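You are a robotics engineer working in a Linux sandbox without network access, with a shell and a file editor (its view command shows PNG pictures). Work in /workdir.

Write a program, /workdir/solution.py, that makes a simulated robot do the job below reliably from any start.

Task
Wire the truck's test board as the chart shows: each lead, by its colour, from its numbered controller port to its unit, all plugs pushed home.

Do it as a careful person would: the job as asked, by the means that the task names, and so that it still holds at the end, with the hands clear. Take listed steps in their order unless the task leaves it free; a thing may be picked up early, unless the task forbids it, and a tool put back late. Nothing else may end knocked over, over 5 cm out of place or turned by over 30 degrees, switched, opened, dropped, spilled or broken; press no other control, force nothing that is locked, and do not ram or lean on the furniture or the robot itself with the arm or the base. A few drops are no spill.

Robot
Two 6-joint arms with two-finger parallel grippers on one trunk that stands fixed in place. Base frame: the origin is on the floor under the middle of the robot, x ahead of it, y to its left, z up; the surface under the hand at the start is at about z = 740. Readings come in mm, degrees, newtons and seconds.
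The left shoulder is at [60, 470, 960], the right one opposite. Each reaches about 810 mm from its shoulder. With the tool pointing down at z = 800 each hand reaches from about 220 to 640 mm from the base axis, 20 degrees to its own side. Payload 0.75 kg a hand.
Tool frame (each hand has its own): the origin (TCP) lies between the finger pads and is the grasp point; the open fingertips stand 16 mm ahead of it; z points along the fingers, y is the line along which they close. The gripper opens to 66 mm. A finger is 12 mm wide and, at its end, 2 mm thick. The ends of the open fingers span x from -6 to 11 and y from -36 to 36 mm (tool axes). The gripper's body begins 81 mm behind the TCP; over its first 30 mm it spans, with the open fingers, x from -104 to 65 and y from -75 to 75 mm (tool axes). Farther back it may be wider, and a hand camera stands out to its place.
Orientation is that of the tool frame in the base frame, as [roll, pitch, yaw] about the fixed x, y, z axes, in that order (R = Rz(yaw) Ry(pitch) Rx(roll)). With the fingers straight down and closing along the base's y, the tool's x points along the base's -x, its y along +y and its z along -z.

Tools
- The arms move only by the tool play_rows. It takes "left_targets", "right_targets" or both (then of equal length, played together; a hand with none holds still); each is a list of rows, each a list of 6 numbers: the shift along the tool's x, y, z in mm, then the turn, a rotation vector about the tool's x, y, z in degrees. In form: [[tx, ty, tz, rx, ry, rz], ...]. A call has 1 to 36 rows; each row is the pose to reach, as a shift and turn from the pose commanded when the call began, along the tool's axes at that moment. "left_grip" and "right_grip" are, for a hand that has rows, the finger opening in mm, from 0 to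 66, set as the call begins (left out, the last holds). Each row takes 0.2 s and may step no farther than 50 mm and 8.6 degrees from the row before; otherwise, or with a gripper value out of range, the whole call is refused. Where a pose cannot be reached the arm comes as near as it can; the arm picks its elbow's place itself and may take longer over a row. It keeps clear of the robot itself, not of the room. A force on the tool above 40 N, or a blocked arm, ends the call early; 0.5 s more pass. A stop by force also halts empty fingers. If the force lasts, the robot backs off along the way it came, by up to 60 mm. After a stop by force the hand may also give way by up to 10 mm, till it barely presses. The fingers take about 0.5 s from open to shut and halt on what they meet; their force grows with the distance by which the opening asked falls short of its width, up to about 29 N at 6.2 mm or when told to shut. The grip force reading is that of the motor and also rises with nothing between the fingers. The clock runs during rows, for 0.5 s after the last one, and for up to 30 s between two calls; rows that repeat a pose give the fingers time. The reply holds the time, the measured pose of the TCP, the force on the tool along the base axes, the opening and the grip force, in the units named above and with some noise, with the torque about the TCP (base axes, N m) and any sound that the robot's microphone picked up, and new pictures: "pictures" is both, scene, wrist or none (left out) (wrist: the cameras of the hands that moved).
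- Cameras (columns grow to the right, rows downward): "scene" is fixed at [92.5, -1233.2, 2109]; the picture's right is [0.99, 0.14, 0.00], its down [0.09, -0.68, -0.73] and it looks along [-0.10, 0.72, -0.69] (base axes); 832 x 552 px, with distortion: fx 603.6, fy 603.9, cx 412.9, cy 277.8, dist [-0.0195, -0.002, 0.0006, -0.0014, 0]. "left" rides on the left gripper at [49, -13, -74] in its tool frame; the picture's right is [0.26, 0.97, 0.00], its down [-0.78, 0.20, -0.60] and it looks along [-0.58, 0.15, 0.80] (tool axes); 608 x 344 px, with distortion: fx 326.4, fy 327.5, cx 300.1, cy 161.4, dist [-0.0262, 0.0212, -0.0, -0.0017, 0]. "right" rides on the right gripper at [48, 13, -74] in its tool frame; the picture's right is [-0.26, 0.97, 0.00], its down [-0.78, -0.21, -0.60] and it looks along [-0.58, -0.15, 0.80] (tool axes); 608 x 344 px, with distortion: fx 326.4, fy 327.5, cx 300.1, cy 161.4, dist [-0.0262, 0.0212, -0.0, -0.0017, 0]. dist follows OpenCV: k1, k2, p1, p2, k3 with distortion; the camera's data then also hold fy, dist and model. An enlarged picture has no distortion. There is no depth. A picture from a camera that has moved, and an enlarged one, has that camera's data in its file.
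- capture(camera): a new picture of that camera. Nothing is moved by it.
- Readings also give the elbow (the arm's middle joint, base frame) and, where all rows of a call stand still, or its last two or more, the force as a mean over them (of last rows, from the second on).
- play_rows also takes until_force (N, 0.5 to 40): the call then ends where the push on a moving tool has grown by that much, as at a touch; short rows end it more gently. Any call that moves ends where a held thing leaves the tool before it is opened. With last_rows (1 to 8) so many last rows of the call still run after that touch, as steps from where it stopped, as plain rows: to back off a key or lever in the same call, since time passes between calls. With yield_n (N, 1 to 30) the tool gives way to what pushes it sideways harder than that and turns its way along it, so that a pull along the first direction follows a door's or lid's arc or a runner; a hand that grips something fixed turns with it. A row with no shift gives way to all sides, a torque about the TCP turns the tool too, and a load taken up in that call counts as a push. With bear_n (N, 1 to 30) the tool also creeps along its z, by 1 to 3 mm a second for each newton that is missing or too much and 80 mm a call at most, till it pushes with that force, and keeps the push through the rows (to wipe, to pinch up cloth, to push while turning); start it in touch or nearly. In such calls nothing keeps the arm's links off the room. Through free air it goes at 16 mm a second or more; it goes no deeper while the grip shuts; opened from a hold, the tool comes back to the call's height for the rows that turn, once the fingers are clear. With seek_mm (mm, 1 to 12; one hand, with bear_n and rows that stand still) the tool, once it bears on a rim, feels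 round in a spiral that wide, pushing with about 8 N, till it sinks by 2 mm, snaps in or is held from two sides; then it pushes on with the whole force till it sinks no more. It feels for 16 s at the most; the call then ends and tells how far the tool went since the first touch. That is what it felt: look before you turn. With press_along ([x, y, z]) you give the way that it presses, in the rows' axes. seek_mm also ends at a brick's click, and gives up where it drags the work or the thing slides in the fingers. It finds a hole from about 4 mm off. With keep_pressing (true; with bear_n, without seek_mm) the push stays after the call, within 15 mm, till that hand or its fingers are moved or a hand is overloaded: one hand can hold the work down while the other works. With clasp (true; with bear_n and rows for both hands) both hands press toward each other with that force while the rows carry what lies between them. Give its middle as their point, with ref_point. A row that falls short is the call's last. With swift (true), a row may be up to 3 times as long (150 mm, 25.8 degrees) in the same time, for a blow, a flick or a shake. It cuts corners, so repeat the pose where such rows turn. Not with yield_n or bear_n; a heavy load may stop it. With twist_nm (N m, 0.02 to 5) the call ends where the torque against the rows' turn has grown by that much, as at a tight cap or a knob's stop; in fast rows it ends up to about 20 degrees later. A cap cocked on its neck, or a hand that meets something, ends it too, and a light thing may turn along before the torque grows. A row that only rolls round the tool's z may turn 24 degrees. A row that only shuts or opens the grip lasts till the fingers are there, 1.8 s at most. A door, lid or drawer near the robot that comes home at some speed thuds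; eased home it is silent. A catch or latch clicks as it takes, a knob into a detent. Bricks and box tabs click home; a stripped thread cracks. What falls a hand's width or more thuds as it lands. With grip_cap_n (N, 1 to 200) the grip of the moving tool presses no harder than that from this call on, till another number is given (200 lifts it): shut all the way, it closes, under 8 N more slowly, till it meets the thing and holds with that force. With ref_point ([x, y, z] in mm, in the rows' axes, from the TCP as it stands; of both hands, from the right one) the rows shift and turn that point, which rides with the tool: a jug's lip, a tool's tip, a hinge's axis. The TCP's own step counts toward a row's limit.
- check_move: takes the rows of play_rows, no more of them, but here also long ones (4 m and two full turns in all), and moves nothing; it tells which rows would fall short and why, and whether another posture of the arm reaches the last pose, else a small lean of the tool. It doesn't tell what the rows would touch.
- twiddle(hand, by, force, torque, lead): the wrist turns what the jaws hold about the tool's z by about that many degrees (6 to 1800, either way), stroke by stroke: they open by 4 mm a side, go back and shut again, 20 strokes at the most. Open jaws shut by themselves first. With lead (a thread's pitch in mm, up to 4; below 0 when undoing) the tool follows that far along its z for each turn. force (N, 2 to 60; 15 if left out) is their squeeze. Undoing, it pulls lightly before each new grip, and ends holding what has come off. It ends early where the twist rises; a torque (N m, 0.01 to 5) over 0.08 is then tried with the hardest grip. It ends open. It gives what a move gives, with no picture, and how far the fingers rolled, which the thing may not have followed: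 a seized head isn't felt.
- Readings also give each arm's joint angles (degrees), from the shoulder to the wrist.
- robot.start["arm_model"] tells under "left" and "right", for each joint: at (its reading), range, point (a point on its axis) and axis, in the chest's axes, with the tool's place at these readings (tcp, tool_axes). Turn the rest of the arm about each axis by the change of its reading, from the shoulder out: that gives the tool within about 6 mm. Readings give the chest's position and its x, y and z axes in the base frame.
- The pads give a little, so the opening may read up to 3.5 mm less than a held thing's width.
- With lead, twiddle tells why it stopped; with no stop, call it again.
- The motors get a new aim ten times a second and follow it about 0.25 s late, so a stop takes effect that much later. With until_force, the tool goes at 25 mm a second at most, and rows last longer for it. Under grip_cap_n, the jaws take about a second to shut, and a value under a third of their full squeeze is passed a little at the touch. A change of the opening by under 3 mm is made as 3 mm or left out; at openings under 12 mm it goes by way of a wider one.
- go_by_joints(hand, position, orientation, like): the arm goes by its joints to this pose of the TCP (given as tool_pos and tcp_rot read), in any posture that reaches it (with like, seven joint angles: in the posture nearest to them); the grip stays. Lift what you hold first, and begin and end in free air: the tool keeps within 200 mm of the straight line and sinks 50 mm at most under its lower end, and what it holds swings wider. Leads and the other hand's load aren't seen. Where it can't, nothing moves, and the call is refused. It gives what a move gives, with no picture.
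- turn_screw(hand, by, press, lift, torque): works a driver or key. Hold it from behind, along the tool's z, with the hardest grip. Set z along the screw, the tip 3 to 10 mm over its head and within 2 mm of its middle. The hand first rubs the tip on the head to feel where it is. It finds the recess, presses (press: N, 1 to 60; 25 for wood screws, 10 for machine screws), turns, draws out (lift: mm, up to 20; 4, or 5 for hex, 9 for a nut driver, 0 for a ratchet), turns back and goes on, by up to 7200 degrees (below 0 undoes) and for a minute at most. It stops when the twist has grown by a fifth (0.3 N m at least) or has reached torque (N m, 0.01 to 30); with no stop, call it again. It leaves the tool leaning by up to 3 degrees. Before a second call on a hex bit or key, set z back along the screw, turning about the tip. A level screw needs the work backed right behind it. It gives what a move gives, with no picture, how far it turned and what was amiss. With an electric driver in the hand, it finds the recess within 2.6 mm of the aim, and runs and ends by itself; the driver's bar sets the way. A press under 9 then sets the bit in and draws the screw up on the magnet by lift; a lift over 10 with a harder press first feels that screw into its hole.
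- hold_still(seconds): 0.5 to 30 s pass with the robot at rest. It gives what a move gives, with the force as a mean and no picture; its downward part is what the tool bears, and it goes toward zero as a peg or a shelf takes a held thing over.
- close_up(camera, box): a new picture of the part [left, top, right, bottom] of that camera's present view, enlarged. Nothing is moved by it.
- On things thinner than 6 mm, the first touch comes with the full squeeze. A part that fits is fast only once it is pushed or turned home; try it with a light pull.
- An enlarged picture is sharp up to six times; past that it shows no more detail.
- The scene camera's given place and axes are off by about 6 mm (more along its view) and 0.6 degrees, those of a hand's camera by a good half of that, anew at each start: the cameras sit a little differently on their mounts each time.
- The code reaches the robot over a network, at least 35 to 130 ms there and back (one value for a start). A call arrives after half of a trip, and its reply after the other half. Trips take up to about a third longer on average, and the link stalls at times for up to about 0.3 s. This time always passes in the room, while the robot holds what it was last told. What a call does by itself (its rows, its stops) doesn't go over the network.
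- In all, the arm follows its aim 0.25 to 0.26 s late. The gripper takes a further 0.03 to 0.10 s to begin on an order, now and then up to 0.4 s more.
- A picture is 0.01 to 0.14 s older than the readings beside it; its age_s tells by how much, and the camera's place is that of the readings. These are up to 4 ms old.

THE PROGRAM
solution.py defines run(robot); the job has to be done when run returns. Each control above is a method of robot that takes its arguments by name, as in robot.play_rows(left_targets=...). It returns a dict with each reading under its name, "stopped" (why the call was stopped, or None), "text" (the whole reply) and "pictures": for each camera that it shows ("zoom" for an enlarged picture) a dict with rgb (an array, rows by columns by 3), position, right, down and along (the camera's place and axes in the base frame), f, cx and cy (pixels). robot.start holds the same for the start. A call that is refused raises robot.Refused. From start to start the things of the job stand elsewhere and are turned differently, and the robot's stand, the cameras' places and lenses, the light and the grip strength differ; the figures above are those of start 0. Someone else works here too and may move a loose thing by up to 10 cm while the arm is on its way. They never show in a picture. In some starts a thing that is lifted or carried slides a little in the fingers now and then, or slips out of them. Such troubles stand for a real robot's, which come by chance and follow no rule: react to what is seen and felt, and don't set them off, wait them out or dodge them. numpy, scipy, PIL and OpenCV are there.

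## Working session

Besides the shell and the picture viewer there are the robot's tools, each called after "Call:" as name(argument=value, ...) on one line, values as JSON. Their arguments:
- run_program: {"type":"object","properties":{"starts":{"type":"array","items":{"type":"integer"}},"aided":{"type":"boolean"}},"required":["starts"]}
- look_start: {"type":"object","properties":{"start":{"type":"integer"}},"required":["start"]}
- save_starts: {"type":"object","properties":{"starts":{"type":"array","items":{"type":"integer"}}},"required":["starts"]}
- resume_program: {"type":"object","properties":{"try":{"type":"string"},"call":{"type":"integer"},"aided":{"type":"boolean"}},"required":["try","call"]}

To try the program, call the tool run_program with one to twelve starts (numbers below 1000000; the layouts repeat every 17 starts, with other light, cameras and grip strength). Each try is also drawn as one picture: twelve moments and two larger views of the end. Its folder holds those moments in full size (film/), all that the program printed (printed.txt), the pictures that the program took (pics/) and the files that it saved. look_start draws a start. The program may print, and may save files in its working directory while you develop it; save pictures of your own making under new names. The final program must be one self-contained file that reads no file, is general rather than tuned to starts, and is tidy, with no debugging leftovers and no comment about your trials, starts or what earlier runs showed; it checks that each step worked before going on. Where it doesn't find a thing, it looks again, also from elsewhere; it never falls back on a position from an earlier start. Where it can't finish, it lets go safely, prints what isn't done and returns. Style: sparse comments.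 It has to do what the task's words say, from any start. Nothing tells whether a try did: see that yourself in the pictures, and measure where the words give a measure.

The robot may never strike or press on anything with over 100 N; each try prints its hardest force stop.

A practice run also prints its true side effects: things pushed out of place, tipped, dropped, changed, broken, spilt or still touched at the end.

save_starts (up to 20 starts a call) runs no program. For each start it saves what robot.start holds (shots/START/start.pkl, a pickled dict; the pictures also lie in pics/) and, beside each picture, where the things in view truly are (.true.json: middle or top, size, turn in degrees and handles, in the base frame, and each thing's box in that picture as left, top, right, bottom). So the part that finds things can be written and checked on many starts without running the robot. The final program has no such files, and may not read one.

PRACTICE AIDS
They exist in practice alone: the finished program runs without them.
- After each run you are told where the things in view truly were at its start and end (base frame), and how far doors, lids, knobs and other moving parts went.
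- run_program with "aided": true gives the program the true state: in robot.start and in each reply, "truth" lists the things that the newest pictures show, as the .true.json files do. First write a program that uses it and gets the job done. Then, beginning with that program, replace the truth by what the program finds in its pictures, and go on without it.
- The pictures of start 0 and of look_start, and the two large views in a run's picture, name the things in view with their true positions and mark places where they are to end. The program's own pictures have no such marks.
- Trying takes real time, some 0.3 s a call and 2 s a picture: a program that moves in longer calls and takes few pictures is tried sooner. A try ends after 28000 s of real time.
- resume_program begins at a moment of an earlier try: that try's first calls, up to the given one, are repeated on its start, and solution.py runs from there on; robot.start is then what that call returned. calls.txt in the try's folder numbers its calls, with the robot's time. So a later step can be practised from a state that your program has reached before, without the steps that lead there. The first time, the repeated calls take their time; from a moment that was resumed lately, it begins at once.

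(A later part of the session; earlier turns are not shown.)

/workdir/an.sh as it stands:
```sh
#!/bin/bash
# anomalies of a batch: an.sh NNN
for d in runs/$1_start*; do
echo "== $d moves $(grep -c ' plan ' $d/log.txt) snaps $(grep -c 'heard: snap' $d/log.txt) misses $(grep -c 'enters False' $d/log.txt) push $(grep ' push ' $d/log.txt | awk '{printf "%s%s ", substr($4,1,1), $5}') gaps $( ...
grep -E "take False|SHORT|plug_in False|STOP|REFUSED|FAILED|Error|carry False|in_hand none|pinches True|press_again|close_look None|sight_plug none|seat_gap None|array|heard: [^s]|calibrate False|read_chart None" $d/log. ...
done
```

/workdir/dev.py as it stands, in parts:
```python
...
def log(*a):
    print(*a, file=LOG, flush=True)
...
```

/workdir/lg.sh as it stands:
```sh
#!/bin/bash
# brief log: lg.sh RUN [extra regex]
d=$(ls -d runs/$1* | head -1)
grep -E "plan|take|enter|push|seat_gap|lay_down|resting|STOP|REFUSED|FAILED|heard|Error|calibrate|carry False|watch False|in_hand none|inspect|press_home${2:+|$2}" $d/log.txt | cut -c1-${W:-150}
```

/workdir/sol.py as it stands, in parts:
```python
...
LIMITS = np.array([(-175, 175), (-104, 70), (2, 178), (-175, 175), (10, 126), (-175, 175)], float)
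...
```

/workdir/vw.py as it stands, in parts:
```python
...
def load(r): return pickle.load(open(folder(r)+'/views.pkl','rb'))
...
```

```bash
cd /workdir && ./an.sh 033 2>&1 | grep -v read_chart | cut -c1-170; W=170 ./lg.sh 033_start71 "withdraw|press_again|touch_down|sight_plug|in_hand" | head -90
```

```text
== runs/033_start59 moves 10 snaps 8 misses 0 push T18 T18 T18 T18 T18 T18 T18 T18  gaps 0.5 0.5 -0.1 -0.2 0.2 -0.3 0.0 0.1 
[397 v106] plan 29.0 r yellow(265,-178,746 -86 s0.66) (14, 0, 0, (0, 0, 0)) ->(array([ 300., -181.]), -80); 14
== runs/033_start60 moves 8 snaps 8 misses 0 push T18 T14 T18 T18 T18 T18 T18 T18  gaps 0.3 0.5 0.4 0.5 0.3 0.3 -0.3 0.2 
[194 v65] sight_plug none 0.86/132 0.27/21
== runs/033_start61 moves 9 snaps 8 misses 0 push T18 T18 T14 T14 T18 T18 T18 T18  gaps 0.1 -0.5 0.3 -0.1 0.1 0.3 0.2 -0.3 
[221 v68] plan -4.4 l blue(474,147,744 48 s0.68) (14, 0, 0, (0, 0, 0)) ->(array([293.,  -7.]), -170); 163
== runs/033_start62 moves 9 snaps 8 misses 1 push T18 T18 T18 T18 T18 T14 T18 T18  gaps 0.4 0.2 0.4 -0.1 -0.1 0.3 0.4 0.3 
[255 v72] take False
[271 v78] pinches True
== runs/033_start65 moves 8 snaps 8 misses 0 push T14 T18 T18 T18 T18 T18 T18 T18  gaps 0.5 -0.0 -0.0 0.5 0.2 0.0 0.0 1.0 0.3 
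[511 v130] press_again blue 0.9964933309731805
== runs/033_start66 moves 8 snaps 8 misses 0 push T18 T18 T18 T18 T18 T18 T18 T18  gaps -0.2 -0.3 0.2 -0.0 0.1 0.9 -0.0 0.5 
== runs/033_start67 moves 10 snaps 8 misses 1 push T18 T18 T18 T18 T18 T18 T18 T18  gaps 0.1 0.2 0.3 0.0 0.4 0.1 -0.0 0.8 
[357 v98] in_hand none gap 15.5 0.79/55 0.75/79
[360 v98] take False
[407 v108] plan 29.1 r yellow(257,-156,745 -88 s0.90) (14, 25, 0, (0, 0, 0)) ->(array([ 304., -156.]), -80); 9
== runs/033_start71 moves 13 snaps 8 misses 1 push T18 T18 T18 T18 T18 T18 T18 T18  gaps 0.8 -0.3 -0.1 0.2 -0.2 0.2 1.3 1.6 1.5 -0.0 -0.2 
SHORT 350 right hand out of reach, approached as far as the arm can: row 1 (row 1: joint 2 at its end (1 is at
[471 v121] plan -13.2 l blue(405,207,746 133 s0.57) (14, 0, 0, (0, 0, 0)) ->(array([283., -17.]), -160); 38
[489 v124] plan -13.9 r blue(344,44,746 -149 s0.77) (-14, 0, 0, (0, 0, 0)) ->(array([330., -98.]), -140); 96
[507 v127] plan -15.0 r blue(351,-17,746 -131 s0.63) (0, 0, 0, (0, 0, 0)) ->(array([ 363., -132.]), -130); 111
[523 v130] plan -14.9 r blue(370,-44,746 -119 s0.75) (0, 0, 0, (0, 0, 0)) ->(array([303., -60.]), -150); 127
[539 v133] plan -14.4 r blue(329,-25,746 -124 s0.65) (0, 0, 0, (0, 0, 0)) ->(array([ 401., -159.]), -120); 124
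[624 v150] press_again 1 1.3125268635180873
[643 v152] press_again 1 1.5654350206333447
== runs/033_start72 moves 8 snaps 8 misses 0 push T18 T18 T18 T18 T18 T18 T18 T18  gaps 0.3 0.1 0.2 0.2 -0.2 0.4 -0.4 0.1 
[305 v91] pinches True
== runs/033_start73 moves 9 snaps 8 misses 2 push T18 T14 T18 T18 T18 T18 T18 T18  gaps 0.5 1.6 -0.2 0.2 0.3 0.0 0.1 0.2 -0.2 0.5 
[227 v69] plan -15.0 l red(392,128,744 125 s0.85) (0, 0, 0, (0, 0, 0)) ->(array([286., -19.]), 160); 114
[516 v124] press_again purple 1.630134814782764
== runs/033_start80 moves 12 snaps 8 misses 0 push T18 T18 T14 T18 T14 T18 T18 T18  gaps -0.5 -0.2 0.1 -0.0 0.3 0.4 0.0 0.3 
[370 v109] pinches True
[381 v112] pinches True
[392 v115] pinches True
[396 v115] take False
[411 v119] take False
[508 v137] take False
== runs/033_start90 moves 10 snaps 8 misses 0 push T18 T18 T18 T18 T18 T18 T18 T18  gaps 0.3 0.1 0.4 0.2 0.5 0.1 -0.4 0.4 
[228 v70] plan -15.0 l red(397,127,744 122 s0.82) (0, 0, 0, (0, 0, 0)) ->(array([287., -20.]), 160); 119
[52 v23] calibrate True [-0.64  0.12  0.02  0.06  0.53 -0.36] [ 1.27  2.15 -9.89 -0.63 -0.21  0.09] [-0.14  0.07 -0.47  2.2  -1.22 -1.22] [ 1.15  1.26 -4.92 -0.21  0.48  
[92 v39] plan 7.6 l red(451,-87,746 -78 s0.91) (34,) ->4; 54
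[104 v42] in_hand [ 3.3   0.48 14.85] slant 35.9 gap 10.9 0.92/84 0.91/81 0.93/85
[104 v42] take True
[107 v43] in_hand [ 5.34  0.6  14.73] slant 29.5 gap 10.9 0.96/92 0.19/20 0.93/85
[110 v44] sight_plug d [-0.8  3.3 -1.4] 5.9 tip [ 2.   2.3 13.6] 0.94/131 0.91/50 
[113 v44] touch_down 4.9
[114 v45] sight_plug d [-4.  -5.1 -0.1] -2.3 tip [-15.9  -3.7  -0.1] 0.95/147 0.85/44 
[122 v45] enters False [ 0.6 -0.5  0.1]
[123 v46] sight_plug d [-0.4 -1.1 -0.1] 4.3 tip [ 2.1 -1.8  0.2] 0.95/125 0.76/39 
[133 v46] enters True [-0.7 -1.6 -3.3]
  call 135 heard: snap
[137 v46] push True 18
[142 v47] seat_gap -0.4 0.87/242 0.94/103 0.94/103 0.94/100 0.53/57 
[150 v49] plan -23.0 l red(380,220,746 137 s0.88) (22,) ->red; 35
[160 v52] in_hand [ 5.73  0.13 14.51] slant 22.1 gap 10.9 0.99/83 0.26/24 0.98/84
[160 v52] take True
[163 v53] in_hand [ 6.98  0.72 14.23] slant 21.4 gap 10.9 0.96/87 0.98/94 0.72/62
[166 v54] sight_plug d [-1.   2.  -0.8] -1.7 tip [-2.1  1.2 12.6] 0.86/138 0.78/43 
[169 v54] touch_down 3.2
[170 v55] sight_plug d [-4.8 -2.5 -0.1] -0.4 tip [-16.1  -2.1  -0.1] 0.81/122 0.85/47 
[178 v55] enters True [-0.6  0.4 -3.8]
  call 180 heard: snap
[182 v55] push True 18
[187 v56] seat_gap -0.1 0.84/233 0.75/80 0.71/76 0.69/74 0.72/78 
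[208 v66] plan 8.2 l orange(353,-24,746 -86 s0.90) (28,) ->3; 40
[220 v69] in_hand [ 4.86  0.53 14.17] slant 26.9 gap 10.9 0.96/90 0.97/90 0.95/88
[220 v69] take True
[223 v70] in_hand [ 7.57  0.69 15.36] slant 30.5 gap 10.9 0.86/84 0.32/34 0.88/85
[226 v71] sight_plug d [-3.8  1.4  0.6] -2.6 tip [-4.6  1.2 11.9] 0.51/66 0.84/37 
[229 v71] touch_down 2.8
[230 v72] sight_plug d [-1.8 -3.2 -0. ] -1.8 tip [-13.   -1.5  -0. ] 0.58/96 0.86/42 
[238 v72] enters True [ 0.2 -0.4 -4.1]
  call 240 heard: snap
[242 v72] push True 18
[247 v73] seat_gap -0.0 0.72/203 0.92/97 0.92/100 0.94/101 0.91/97 
[255 v75] plan -23.9 l orange(388,260,746 134 s0.86) (22,) ->blue; 17
[265 v78] in_hand [ 7.02  0.58 14.58] slant 21.6 gap 10.9 1.00/90 0.25/23 1.00/91
[265 v78] take True
[268 v79] in_hand [ 9.    1.24 15.42] slant 22.7 gap 10.9 0.93/100 0.29/30 0.91/97
[271 v80] sight_plug d [-2.8  2.9  0.2] -3.3 tip [-3.1  0.3 15.5] 0.76/75 0.86/43 
[274 v80] touch_down 3.4
[275 v81] sight_plug d [-1.2 -5.7 -0.1] 1.8 tip [-12.2  -4.3  -0.1] 0.78/63 0.82/42 
[286 v81] enters True [ 1.2 -0.6 -2.4]
  call 289 heard: snap
[291 v81] push True 18
[296 v82] seat_gap -0.1 0.75/69 0.91/98 0.90/96 0.91/99 0.53/57 
[317 v92] plan 13.0 r yellow(351,-201,746 -81 s0.87) (22,) ->1; 20
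[328 v95] in_hand [ 2.79 -0.64 14.3 ] slant 24.7 gap 10.9 0.99/69 0.94/67 0.28/24
[328 v95] take True
[331 v96] in_hand [ 3.53  0.   13.47] slant 22.2 gap 10.9 0.90/61 0.25/15 0.87/60
[334 v97] sight_plug d [-7.1  1.2 -0.4] -0.4 tip [-6.1  1.5 14.2] 0.75/92 0.80/47 
[337 v97] touch_down 0.4
[338 v98] sight_plug d [-1. -0.  0.] -1.3 tip [-11.6  -0.7  -0. ] 0.75/100 0.79/44 
[347 v98] enters True [-0.1 -0.5 -3.2]
  call 349 heard: snap
[352 v98] push True 18
[357 v99] seat_gap 1.2 0.79/167 0.94/101 0.95/104 0.94/103 0.95/101 
[364 v100] seat_gap 1.4 0.81/218 0.95/101 0.95/104 0.95/104 0.95/101 
[366 v101] seat_gap 0.8 0.80/150 0.94/99 0.91/93 0.90/94 0.91/97 
[366 v101] inspect 1 0.7550473831776117
[370 v102] plan -24.9 l yellow(278,169,746 179 s0.77) (28,) ->green; 6
[382 v105] in_hand [ 4.86  0.33 14.53] slant 28.9 gap 10.9 0.98/92 0.98/91 0.98/90
[382 v105] take True
[385 v106] in_hand [ 7.94  0.29 14.23] slant 28.6 gap 10.9 0.98/87 0.35/31 0.98/89
[388 v107] sight_plug d [-1.4  2.2 -0. ] -2.8 tip [-2.2  1.4 13.9] 0.89/114 0.83/39 
[391 v107] touch_down 2.7
[392 v108] sight_plug d [-2.2 -3.  -0.1] 1.3 tip [-13.2  -1.9  -0.1] 0.91/86 0.88/46 
[402 v108] enters True [-0.3  0.1 -3.6]
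  call 404 heard: snap
[406 v108] push True 18
[411 v109] seat_gap 0.0 0.79/141 0.81/87 0.82/89 0.87/96 0.61/65 
[426 v113] plan 21.5 r blue(387,-238,746 -101 s0.81) (28,) ->2; 8
[437 v116] in_hand [ 4.3   0.14 13.68] slant 27.7 gap 10.9 0.94/67 0.94/68 0.31/25
[437 v116] take True
[440 v117] in_hand [ 3.72 -0.03 14.96] slant 28.9 gap 10.9 0.92/67 0.31/19 0.93/66
[443 v118] sight_plug d [-5.7  0.2 -1. ] -1.8 tip [-6.3 -1.5 10.5] 0.72/102 0.87/48 
[446 v118] touch_down 2.5
[447 v119] sight_plug d [-3.1  2.6 -0. ] 1.5 tip [-13.3   2.3  -0.1] 0.71/108 0.63/34 
[457 v119] enters True [-0.4  0.1 -2.7]
  call 459 heard: snap
[461 v119] push True 18
[466 v120] seat_gap 0.3 0.77/204 0.92/98 0.93/100 0.91/98 0.93/99 
[471 v121] plan -13.2 l blue(405,207,746 133 s0.57) (14, 0, 0, (0, 0, 0)) ->(array([283., -17.]), -160); 38
[482 v123] take True
[487 v123] lay_down
[489 v124] plan -13.9 r blue(344,44,746 -149 s0.77) (-14, 0, 0, (0, 0, 0)) ->(array([330., -98.]), -140); 96
[500 v126] take True
[505 v126] lay_down
[507 v127] plan -15.0 r blue(351,-17,746 -131 s0.63) (0, 0, 0, (0, 0, 0)) ->(array([ 363., -132.]), -130); 111
```

```bash
cd /workdir && awk '/^\[(33[89]|34[0-9]|35[0-3]) /||/call 3[45]|SHORT/' runs/033_start71/log.txt | cut -c1-420; echo; awk '/^\[(6[0-4][0-9]|65[0-5]) /||/call 6/' runs/033_start71/log.txt | grep -v find_ | cut -c1-150; echo 54; awk '/^\[(33[0-9]|34[0-9]|35[0-3]) /||/call 3[34]|SHORT/' runs/031_start54/log.txt | grep -v find_| cut -c1-150 | head -16
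```

```text
[338 v98] sight_plug d [-1. -0.  0.] -1.3 tip [-11.6  -0.7  -0. ] 0.75/100 0.79/44 
[340 v98] move True r [524. 103. 820.] err [0.1 0.7 2.5]
[341 v98] move True r [535. 103. 817.] err [ 0.1 -0.9 -0.8]
[342 v98] move True r [535. 103. 811.] err [-0.8  0.1 -1.4]
[343 v98] move True r [535. 103. 808.] err [-0.9  0.2 -1.2]
[344 v98] move True r [535. 103. 807.] err [-0.1 -0.4 -0.8]
[345 v98] move True r [535. 103. 804.] err [-0.4  0.3  1.4]
[346 v98] press 3.5 err [ 0.14 -0.66 -1.94] F [-4.04, -3.34, 8.66] 10.9
[347 v98] press 7 err [ 0.11 -0.12  0.58] F [1.14, 1.96, 10.04] 10.9
[347 v98] enters True [-0.1 -0.5 -3.2]
[348 v98] press 10 err [-0.21 -0.39 -0.  ] F [3.48, 4.83, 13.08] 10.9
  call 349 heard: snap
[349 v98] press 14 err [-2.12 -1.52 -4.63] F [6.45, 9.24, 16.3] 10.9
SHORT 350 right hand out of reach, approached as far as the arm can: row 1 (row 1: joint 2 at its end (1 is at the shoulder); short by 7.0 mm and 0.0 degrees)
[351 v98] press 18 err [-2.62 -1.02  1.1 ] F None 10.9
[352 v98] press 1 err [ 0.06 -0.14  0.22] F [4.22, 5.04, 3.3] 10.9
[352 v98] push True 18
[352 v98] plug_in True
[353 v98] grip 22 21.8 0.0

[601 v146] seat_gap 0.2 0.75/185 0.89/75 0.89/74 0.39/35 0.40/37 
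[601 v146] inspect 4 0.20328490903182228
[603 v147] seat_gap -0.2 0.77/181 0.90/77 0.90/80 0.91/75 0.49/42 
[603 v147] inspect 3 -0.16695080649276406
[607 v148] seat_gap 0.2 0.78/219 0.95/101 0.95/103 0.94/99 0.44/46 
[607 v148] inspect 2 0.21677902015289874
[609 v149] seat_gap 1.3 0.78/208 0.94/103 0.94/102 0.94/100 0.95/102 
[611 v150] seat_gap 1.4 0.75/139 0.89/93 0.88/91 0.89/93 0.88/91 
[611 v150] inspect 1 1.3125268635180873
[615 v150] move True r [448.  44. 854.] err [-1.7  1.7  0.7]
[616 v150] move True r [480.  68. 824.] err [-0.3  0.7 -0.9]
[617 v150] move True r [518.  97. 802.] err [-0.9 -0.5 -1.8]
[618 v150] move True r [528. 104. 798.] err [-5.6  1.2 -6. ]
[619 v150] grip 0 0.0 24.0
[620 v150] grip 22 21.4 0.0
[621 v150] move True r [508. 104. 799.] err [-1.4  1.1 -0.3]
[622 v150] move True r [470.  75. 821.] err [-1.1  0.6 -1.3]
[623 v150] move True r [438.  51. 851.] err [ 0.3 -0.  -1.9]
[624 v150] move True r [438.  51. 930.] err [-1.2  3.3  5.5]
[624 v150] press_again 1 1.3125268635180873
[628 v151] seat_gap 2.0 0.78/207 0.94/98 0.94/100 0.94/100 0.93/100 
[630 v152] seat_gap 1.6 0.76/143 0.88/96 0.90/95 0.91/96 0.93/94 
[630 v152] inspect 1 1.5654350206333447
[634 v152] move True r [448.  44. 854.] err [-0.4  0.8  1. ]
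[635 v152] move True r [480.  68. 824.] err [ 1.4 -1.4 -0.2]
[636 v152] move True r [518.  97. 802.] err [ 0.9 -0.3  0.6]
[637 v152] move True r [528. 104. 798.] err [-2.3 -1.7 -6. ]
[638 v152] grip 0 0.0 24.2
[639 v152] grip 22 21.6 0.1
[640 v152] move True r [510. 103. 798.] err [1.1 0.  1.3]
[641 v152] move True r [472.  74. 820.] err [-1.3  0.2 -1. ]
[642 v152] move True r [440.  50. 850.] err [-0.  -0.5  1.2]
[643 v152] move True r [440.  49. 930.] err [0.7 2.8 2.5]
[643 v152] press_again 1 1.5654350206333447
[647 v153] seat_gap 2.5 0.80/214 0.88/92 0.86/89 0.89/94 0.85/88 
[649 v154] seat_gap 1.5 0.73/140 0.90/95 0.88/95 0.84/88 0.80/82 
[649 v154] inspect 1 1.5176832509174574
[651 v155] seat_gap -0.0 0.77/199 0.95/99 0.94/100 0.93/99 0.35/36 
[651 v155] inspect green -0.018624302060402442
[653 v156] seat_gap -0.2 0.83/191 0.91/98 0.89/93 0.90/94 0.42/43 
[653 v156] inspect blue -0.23675666232952608
54
[330 v96] move True r [534. 102. 809.] err [-0.9  0.2 -0.8]
[331 v96] move True r [534. 102. 808.] err [-0.2  0.4 -0.8]
[332 v96] move True r [534. 102. 805.] err [0.4 0.5 1.6]
[333 v96] press 3.5 err [-1.11  0.09 -1.3 ] F [1.54, 2.59, 5.35] 10.9
[334 v96] press 7 err [ 0.06 -0.19 -0.75] F [4.05, 4.92, 8.24] 10.9
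[334 v96] enters True [-0.7  0.4 -3.7]
[335 v96] press 10 err [-0.45  0.11 -0.45] F [2.3, 3.22, 12.02] 10.9
  call 336 heard: snap
[336 v96] press 14 err [-1.89 -2.4  -4.58] F [2.9, 5.2, 17.4] 10.9
SHORT 337 right hand out of reach, approached as far as the arm can: row 1 (row 1: joint 2 at its end (1 is at the shoulder); short by 7.0 mm and 1.0 
[338 v96] press 18 err [-2.7  -1.6   0.81] F None 10.9
[339 v96] press 1 err [ 0.21 -0.31  0.1 ] F [2.54, 3.78, 4.72] 10.9
[339 v96] push True 18
[339 v96] plug_in True
[340 v96] grip 22 21.9 0.0
[341 v96] move True r [521.  93. 799.] err [0.5 0.3 0.4]
```

```bash
cd /workdir && cat t3.py; python vw.py 033_start71 3 520 97 98 99 100 101 149 150 152 154 2>&1 | grep -v "^\["
```

```text
from vw import *
V=load(sys.argv[1]); ims=[]
for k in map(int,sys.argv[2:]):
    d=V[k]; v=mkview(d); im=np.ascontiguousarray(v.rgb[...,::-1])
    P=[x for x in d.get('draw',[]) if len(x[0])<=3][-1]
    c=v.pixel(place(P[1],(8,0,0))); S=5
    x0,y0=int(c[0]-50),int(c[1]-60)
    crop=cv2.resize((255*(im[max(0,y0):y0+120,max(0,x0):x0+100]/255.)**.6).astype(np.uint8),None,fx=S,fy=S,interpolation=cv2.INTER_CUBIC)
    for p in ((21,0,0),(11,0,0),(0,0,0)):
        u=(v.pixel(place(P[1],p))-(x0,y0)+.5)*S-.5
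        cv2.circle(crop,(int(u[0]),int(u[1])),3,(0,255,0),-1)
    ims.append(label(crop,str(k)))
cv2.imwrite('v/a.png',np.hstack(ims))
```

View /workdir/v/a.png

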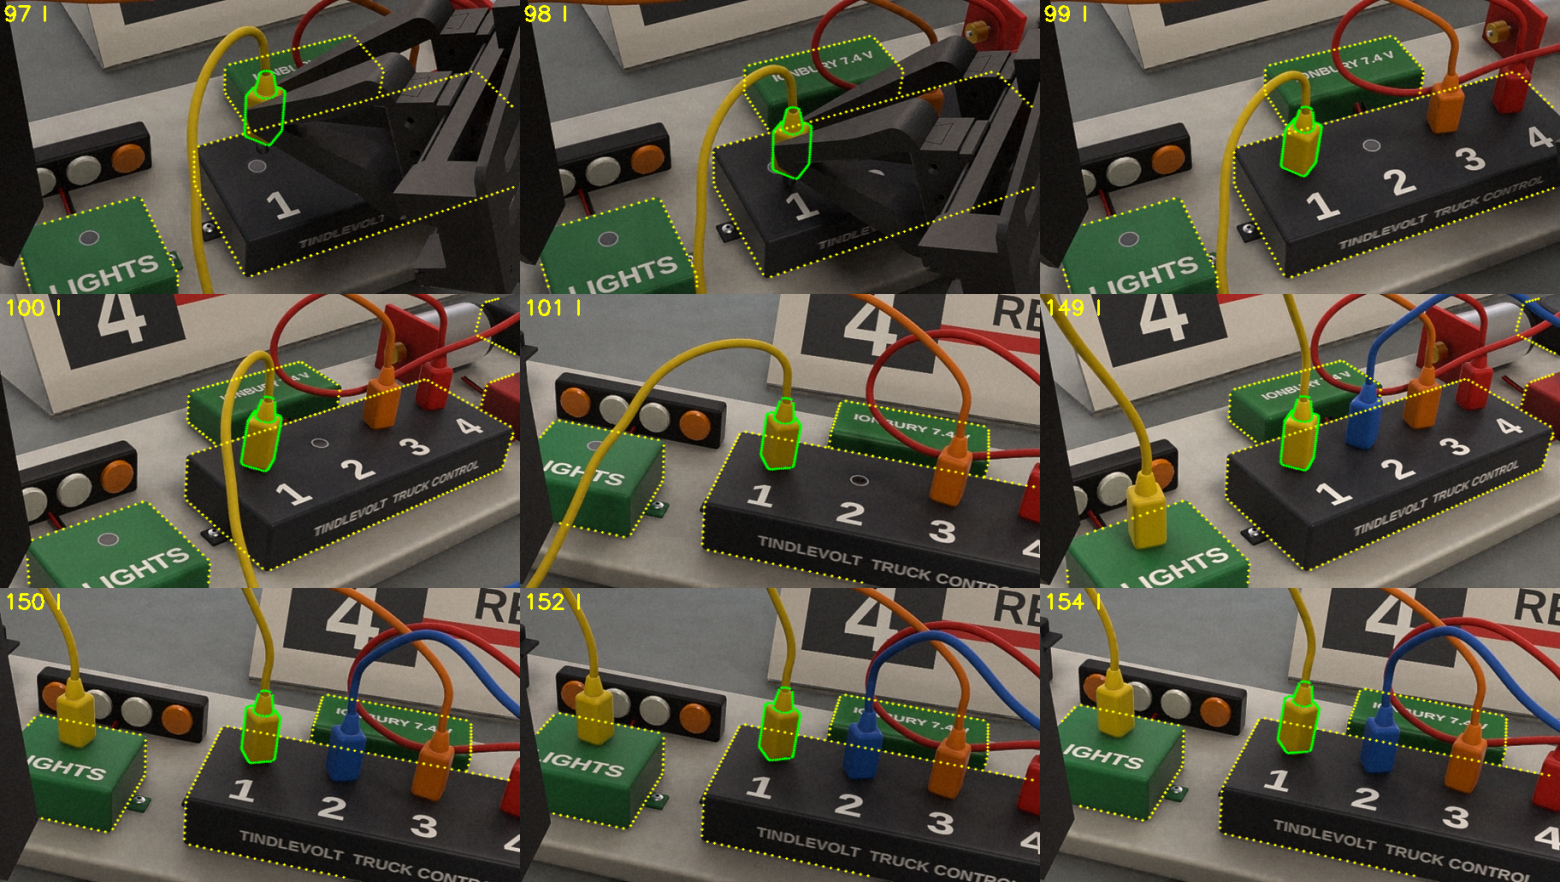

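```bash
cd /workdir && cat > t8.py <<'EOF'
exec(open('off.py').read())
import re,glob
rows=[]
for f in sorted(glob.glob('runs/03[13]*/log.txt')):
    folder=f.split('/')[1]; S=pickle.load(open(f'runs/{folder}/states.pkl','rb')); lines=open(f).read().splitlines()
    for i,l in enumerate(lines):
        m=re.match(r'\[(\d+) v(\d+)\] push (\w+) (\d+)',l)
        if not m: continue
        p=[x for x in lines[:i] if ' plan ' in x][-1].split(); a=int(p[4]=='r'); n=int(m.group(1))
        C=np.array([S[k][1][a]['command'] for k in range(n-3,n)])
        room=np.minimum(C-LIMITS[:,0],LIMITS[:,1]-C).min(0)
        rows.append((room.min(),room.argmin(),folder,p[4],p[-2],S[n-4][1][a]['command'].round(0)))
for r in sorted(rows,key=lambda r:r[0])[:14]: print(round(r[0],1),*r[1:])
print(len(rows))
EOF
python t8.py | grep -v "^\["; grep -E "seat_gap|plan|press_again|push " runs/033_start73/log.txt | cut -c1-100 | head -12;  awk '/^\[(49[0-9]|5[01][0-9]|520) /||/call 5/' runs/033_start73/log.txt | grep -v find_ | cut -c1-110 | tail -22
```

```text
-0.1 1 031_start54 r ->1; [  55.   69.   54. -124.   19.  130.]
-0.0 1 033_start71 r ->1; [  54.   69.   54. -124.   17.  133.]
2.2 1 033_start61 r ->1; [  49.   65.   60. -126.   20.  141.]
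3.0 1 033_start71 r ->2; [ 55.  64.  56. -85.  26. 100.]
3.7 1 031_start54 r ->2; [ 56.  63.  57. -93.  28. 108.]
3.7 1 031_start63 l ->4; [ 55.  63.  59. -91.  27. 100.]
4.3 1 031_start54 l ->red; [  55.   63.   67. -129.   24.  141.]
4.5 1 033_start80 l ->4; [ 56.  63.  59. -94.  26. 103.]
4.8 1 033_start65 l ->4; [ 62.  62.  61. -88.  37. 108.]
4.9 5 033_start67 r ->purple; [  46.   36.  131. -121.   57.  169.]
5.0 1 033_start71 l ->red; [  54.   62.   68. -137.   23.  146.]
6.2 1 031_start53 r ->1; [ 64.  61.  64. -95.  33. 115.]
6.5 1 033_start62 r ->1; [ 55.  60.  66. -98.  29. 116.]
7.0 1 031_start51 l ->4; [  54.   60.   64. -107.   19.  122.]
191
[76 v35] plan 8.1 r blue(365,53,744 98 s0.88) (28,) ->purple; 67
[112 v41] push True 18
[117 v42] seat_gap 1.3 0.89/146 0.90/93 0.89/91 0.89/92 0.44/45 
[122 v43] seat_gap 0.5 0.94/265 0.93/101 0.94/101 0.89/93 0.43/45 
[127 v45] plan -20.7 r blue(412,-361,744 -147 s0.75) (17,) ->2; 51
[160 v51] push True 14
[165 v52] seat_gap -0.3 0.93/255 0.93/99 0.94/100 0.93/100 0.52/57 
[183 v61] plan 14.6 r red(411,-159,744 -85 s0.93) (28,) ->4; 47
[217 v67] push True 18
[222 v68] seat_gap -0.3 0.81/231 0.91/100 0.88/97 0.90/99 0.37/39 
[227 v69] plan -15.0 l red(392,128,744 125 s0.85) (0, 0, 0, (0, 0, 0)) ->(array([286., -19.]), 160);
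[245 v72] plan -24.9 r red(282,-16,744 170 s0.83) (28,) ->red; 37
[496 v122] move True l [429. 101. 928.] err [ 0.1 -0.6  1.6]
[500 v123] seat_gap 1.6 0.85/240 0.89/95 0.90/93 0.90/95 0.70/73 
[502 v124] seat_gap 1.6 0.79/130 0.84/93 0.88/96 0.91/100 0.49/53 
[502 v124] inspect purple 1.630134814782764
[504 v124] move True r [ 417. -270.  852.] err [ 1.5  1.  -0.7]
[505 v124] move True r [ 457. -271.  822.] err [0.4 2.3 1.4]
[506 v124] move True r [ 505. -272.  800.] err [-0.3 -0.1  0.3]
[507 v124] move True r [ 517. -272.  796.] err [-0.7  0.1 -0.7]
[508 v124] grip 0 10.8 32.3
[509 v124] press 12 err [-0.09 -0.6   1.27] F [4.45, 1.19, 15.88] 10.8
[510 v124] press 20 err [-0.24 -0.14 -0.14] F [7.83, 1.58, 20.84] 10.8
[511 v124] press 1 err [-0.33  0.38 -0.13] F [5.44, 0.86, 4.1] 10.8
[512 v124] grip 22 21.8 0.1
[513 v124] move True r [ 504. -274.  797.] err [-0.5  0.4 -2.3]
[514 v124] move True r [ 456. -273.  819.] err [-0.9  0.2 -2. ]
[515 v124] move True r [ 416. -272.  849.] err [0.3 0.7 1.1]
[516 v124] move True r [ 416. -271.  928.] err [-0.4  0.8  0.8]
[516 v124] press_again purple 1.630134814782764
[518 v125] seat_gap -0.2 0.83/232 0.92/97 0.93/100 0.80/84 0.34/35 
[518 v125] inspect purple -0.20652929953155308
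[520 v126] seat_gap 0.2 0.78/220 0.74/76 0.77/80 0.48/50 0.34/35 
[520 v126] inspect red 0.19991699171703203
```

```bash
cd /workdir && awk '/^\[(10[5-9]|11[0-8]) /||/call 1[01]/' runs/033_start73/log.txt | grep -v find_ | cut -c1-110; echo; cat > t9.py <<'EOF'
import re,glob,numpy as np
rows=[]
for f in sorted(glob.glob('runs/03[13]*/log.txt')):
    L=open(f).read().splitlines()
    for i,l in enumerate(L):
        if re.match(r'\[\d+ v\d+\] push True',l):
            num=lambda s:np.array(re.search(r'err \[([^\]]*)\]',s).group(1).split(),float)
            P=[x for x in L[i-4:i] if ' press ' in x]; M=[x for x in L[i:i+6] if ' move ' in x][0]
            g=[x for x in L[i:i+14] if 'seat_gap' in x][0].split()[3]
            if g=='None': continue
            rows.append((float(g),f[9:16],l.split()[0],num(P[-2]),num(P[-1]),num(M)))
rows.sort(key=lambda r:-r[0])
for r in rows[:12]: print(*r)
g=np.array([r[0] for r in rows]); print(len(g),g.mean(),g.std())
print('relax dz',np.percentile([r[4][2] for r in rows],[5,50,95,100]),np.corrcoef(g,[r[4][2] for r in rows])[0,1])
print('back dz',np.percentile([r[5][2] for r in rows],[5,50,95,100]),np.corrcoef(g,[r[5][2] for r in rows])[0,1])
EOF
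python t9.py
```

```text
[105 v41] move True r [ 519. -274.  804.] err [-0.2  1.6 -0.3]
[106 v41] move True r [ 519. -274.  801.] err [-0.8  0.2  0.8]
[107 v41] press 3.5 err [-0.22 -0.22  0.3 ] F [4.63, 2.38, 4.19] 10.8
[108 v41] press 7 err [-0.02 -0.01 -0.42] F [7.88, 3.02, 6.74] 10.8
[108 v41] enters True [-1.  -0.1 -2.6]
[109 v41] press 10 err [-0.04 -0.03  0.16] F [7.14, 2.41, 9.9] 10.8
  call 110 heard: snap
[110 v41] press 14 err [-1.82 -0.32 -3.2 ] F [14.72, 4.12, 9.26] 10.8
[111 v41] press 18 err [-1.78 -0.29  0.77] F [5.0, 0.13, 20.49] 10.8
[112 v41] press 1 err [-0.21  0.3  -0.3 ] F [2.37, 0.79, 7.05] 10.8
[112 v41] push True 18
[112 v41] plug_in True
[113 v41] grip 22 21.8 0.0
[114 v41] move True r [ 503. -273.  796.] err [ 0.  -0.4  0.5]
[115 v41] move True r [ 455. -272.  818.] err [ 1.1 -0.8 -0.3]
[116 v41] move True r [ 415. -271.  848.] err [ 0.6 -0.8  1.3]
[117 v42] seat_gap 1.3 0.89/146 0.90/93 0.89/91 0.89/92 0.44/45 

1.3 start73 [112 [-1.78 -0.29  0.77] [-0.21  0.3  -0.3 ] [ 0.  -0.4  0.5]
1.2 start71 [352 [-2.62 -1.02  1.1 ] [ 0.06 -0.14  0.22] [ 1.1 -0.6  1.8]
0.9 start58 [437 [-0.13  0.18  0.79] [-0.4  -0.19 -0.41] [ 0.8 -0.2 -0.6]
0.8 start65 [272 [-1.64  0.68  0.68] [-0.1   0.01  0.2 ] [-0.6  1.3 -1. ]
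0.7 start64 [256 [-1.58  0.01  0.7 ] [0.1 0.  0.1] [ 0.3 -0.9 -0. ]
0.5 start60 [452 [-2.09 -0.55  0.73] [-0.12  0.31  0.2 ] [-0.1 -1.  -1.4]
0.5 start66 [254 [-1.29  0.47  0.97] [-0.32 -0.4  -0.39] [-0.8 -1.1 -0.6]
0.5 start72 [382 [-0.44 -0.38  0.92] [-0.07  0.02  0.12] [ 0.2  0.2 -0.8]
0.4 start49 [155 [-0.33 -0.13  1.2 ] [-0.3  -0.28 -0.4 ] [ 0.4 -0.3 -0.1]
0.4 start55 [333 [-1.23 -0.51  0.79] [-0.3   0.29  0.2 ] [1.2 0.9 1. ]
0.4 start55 [421 [-2.48 -0.13  0.7 ] [-0.24  0.33  0.1 ] [-0.2 -0.2 -0.6]
0.4 start63 [208 [-1.66  0.33  0.7 ] [ 0.1  -0.01  0.2 ] [0.2 1.1 0.5]
191 -0.2005235602094241 0.41421058232857766
relax dz [-0.4    0.09   0.495  0.81 ] -0.12440665391409218
back dz [-1.8 -0.4  1.3  2.3] -0.06977667696199684
```

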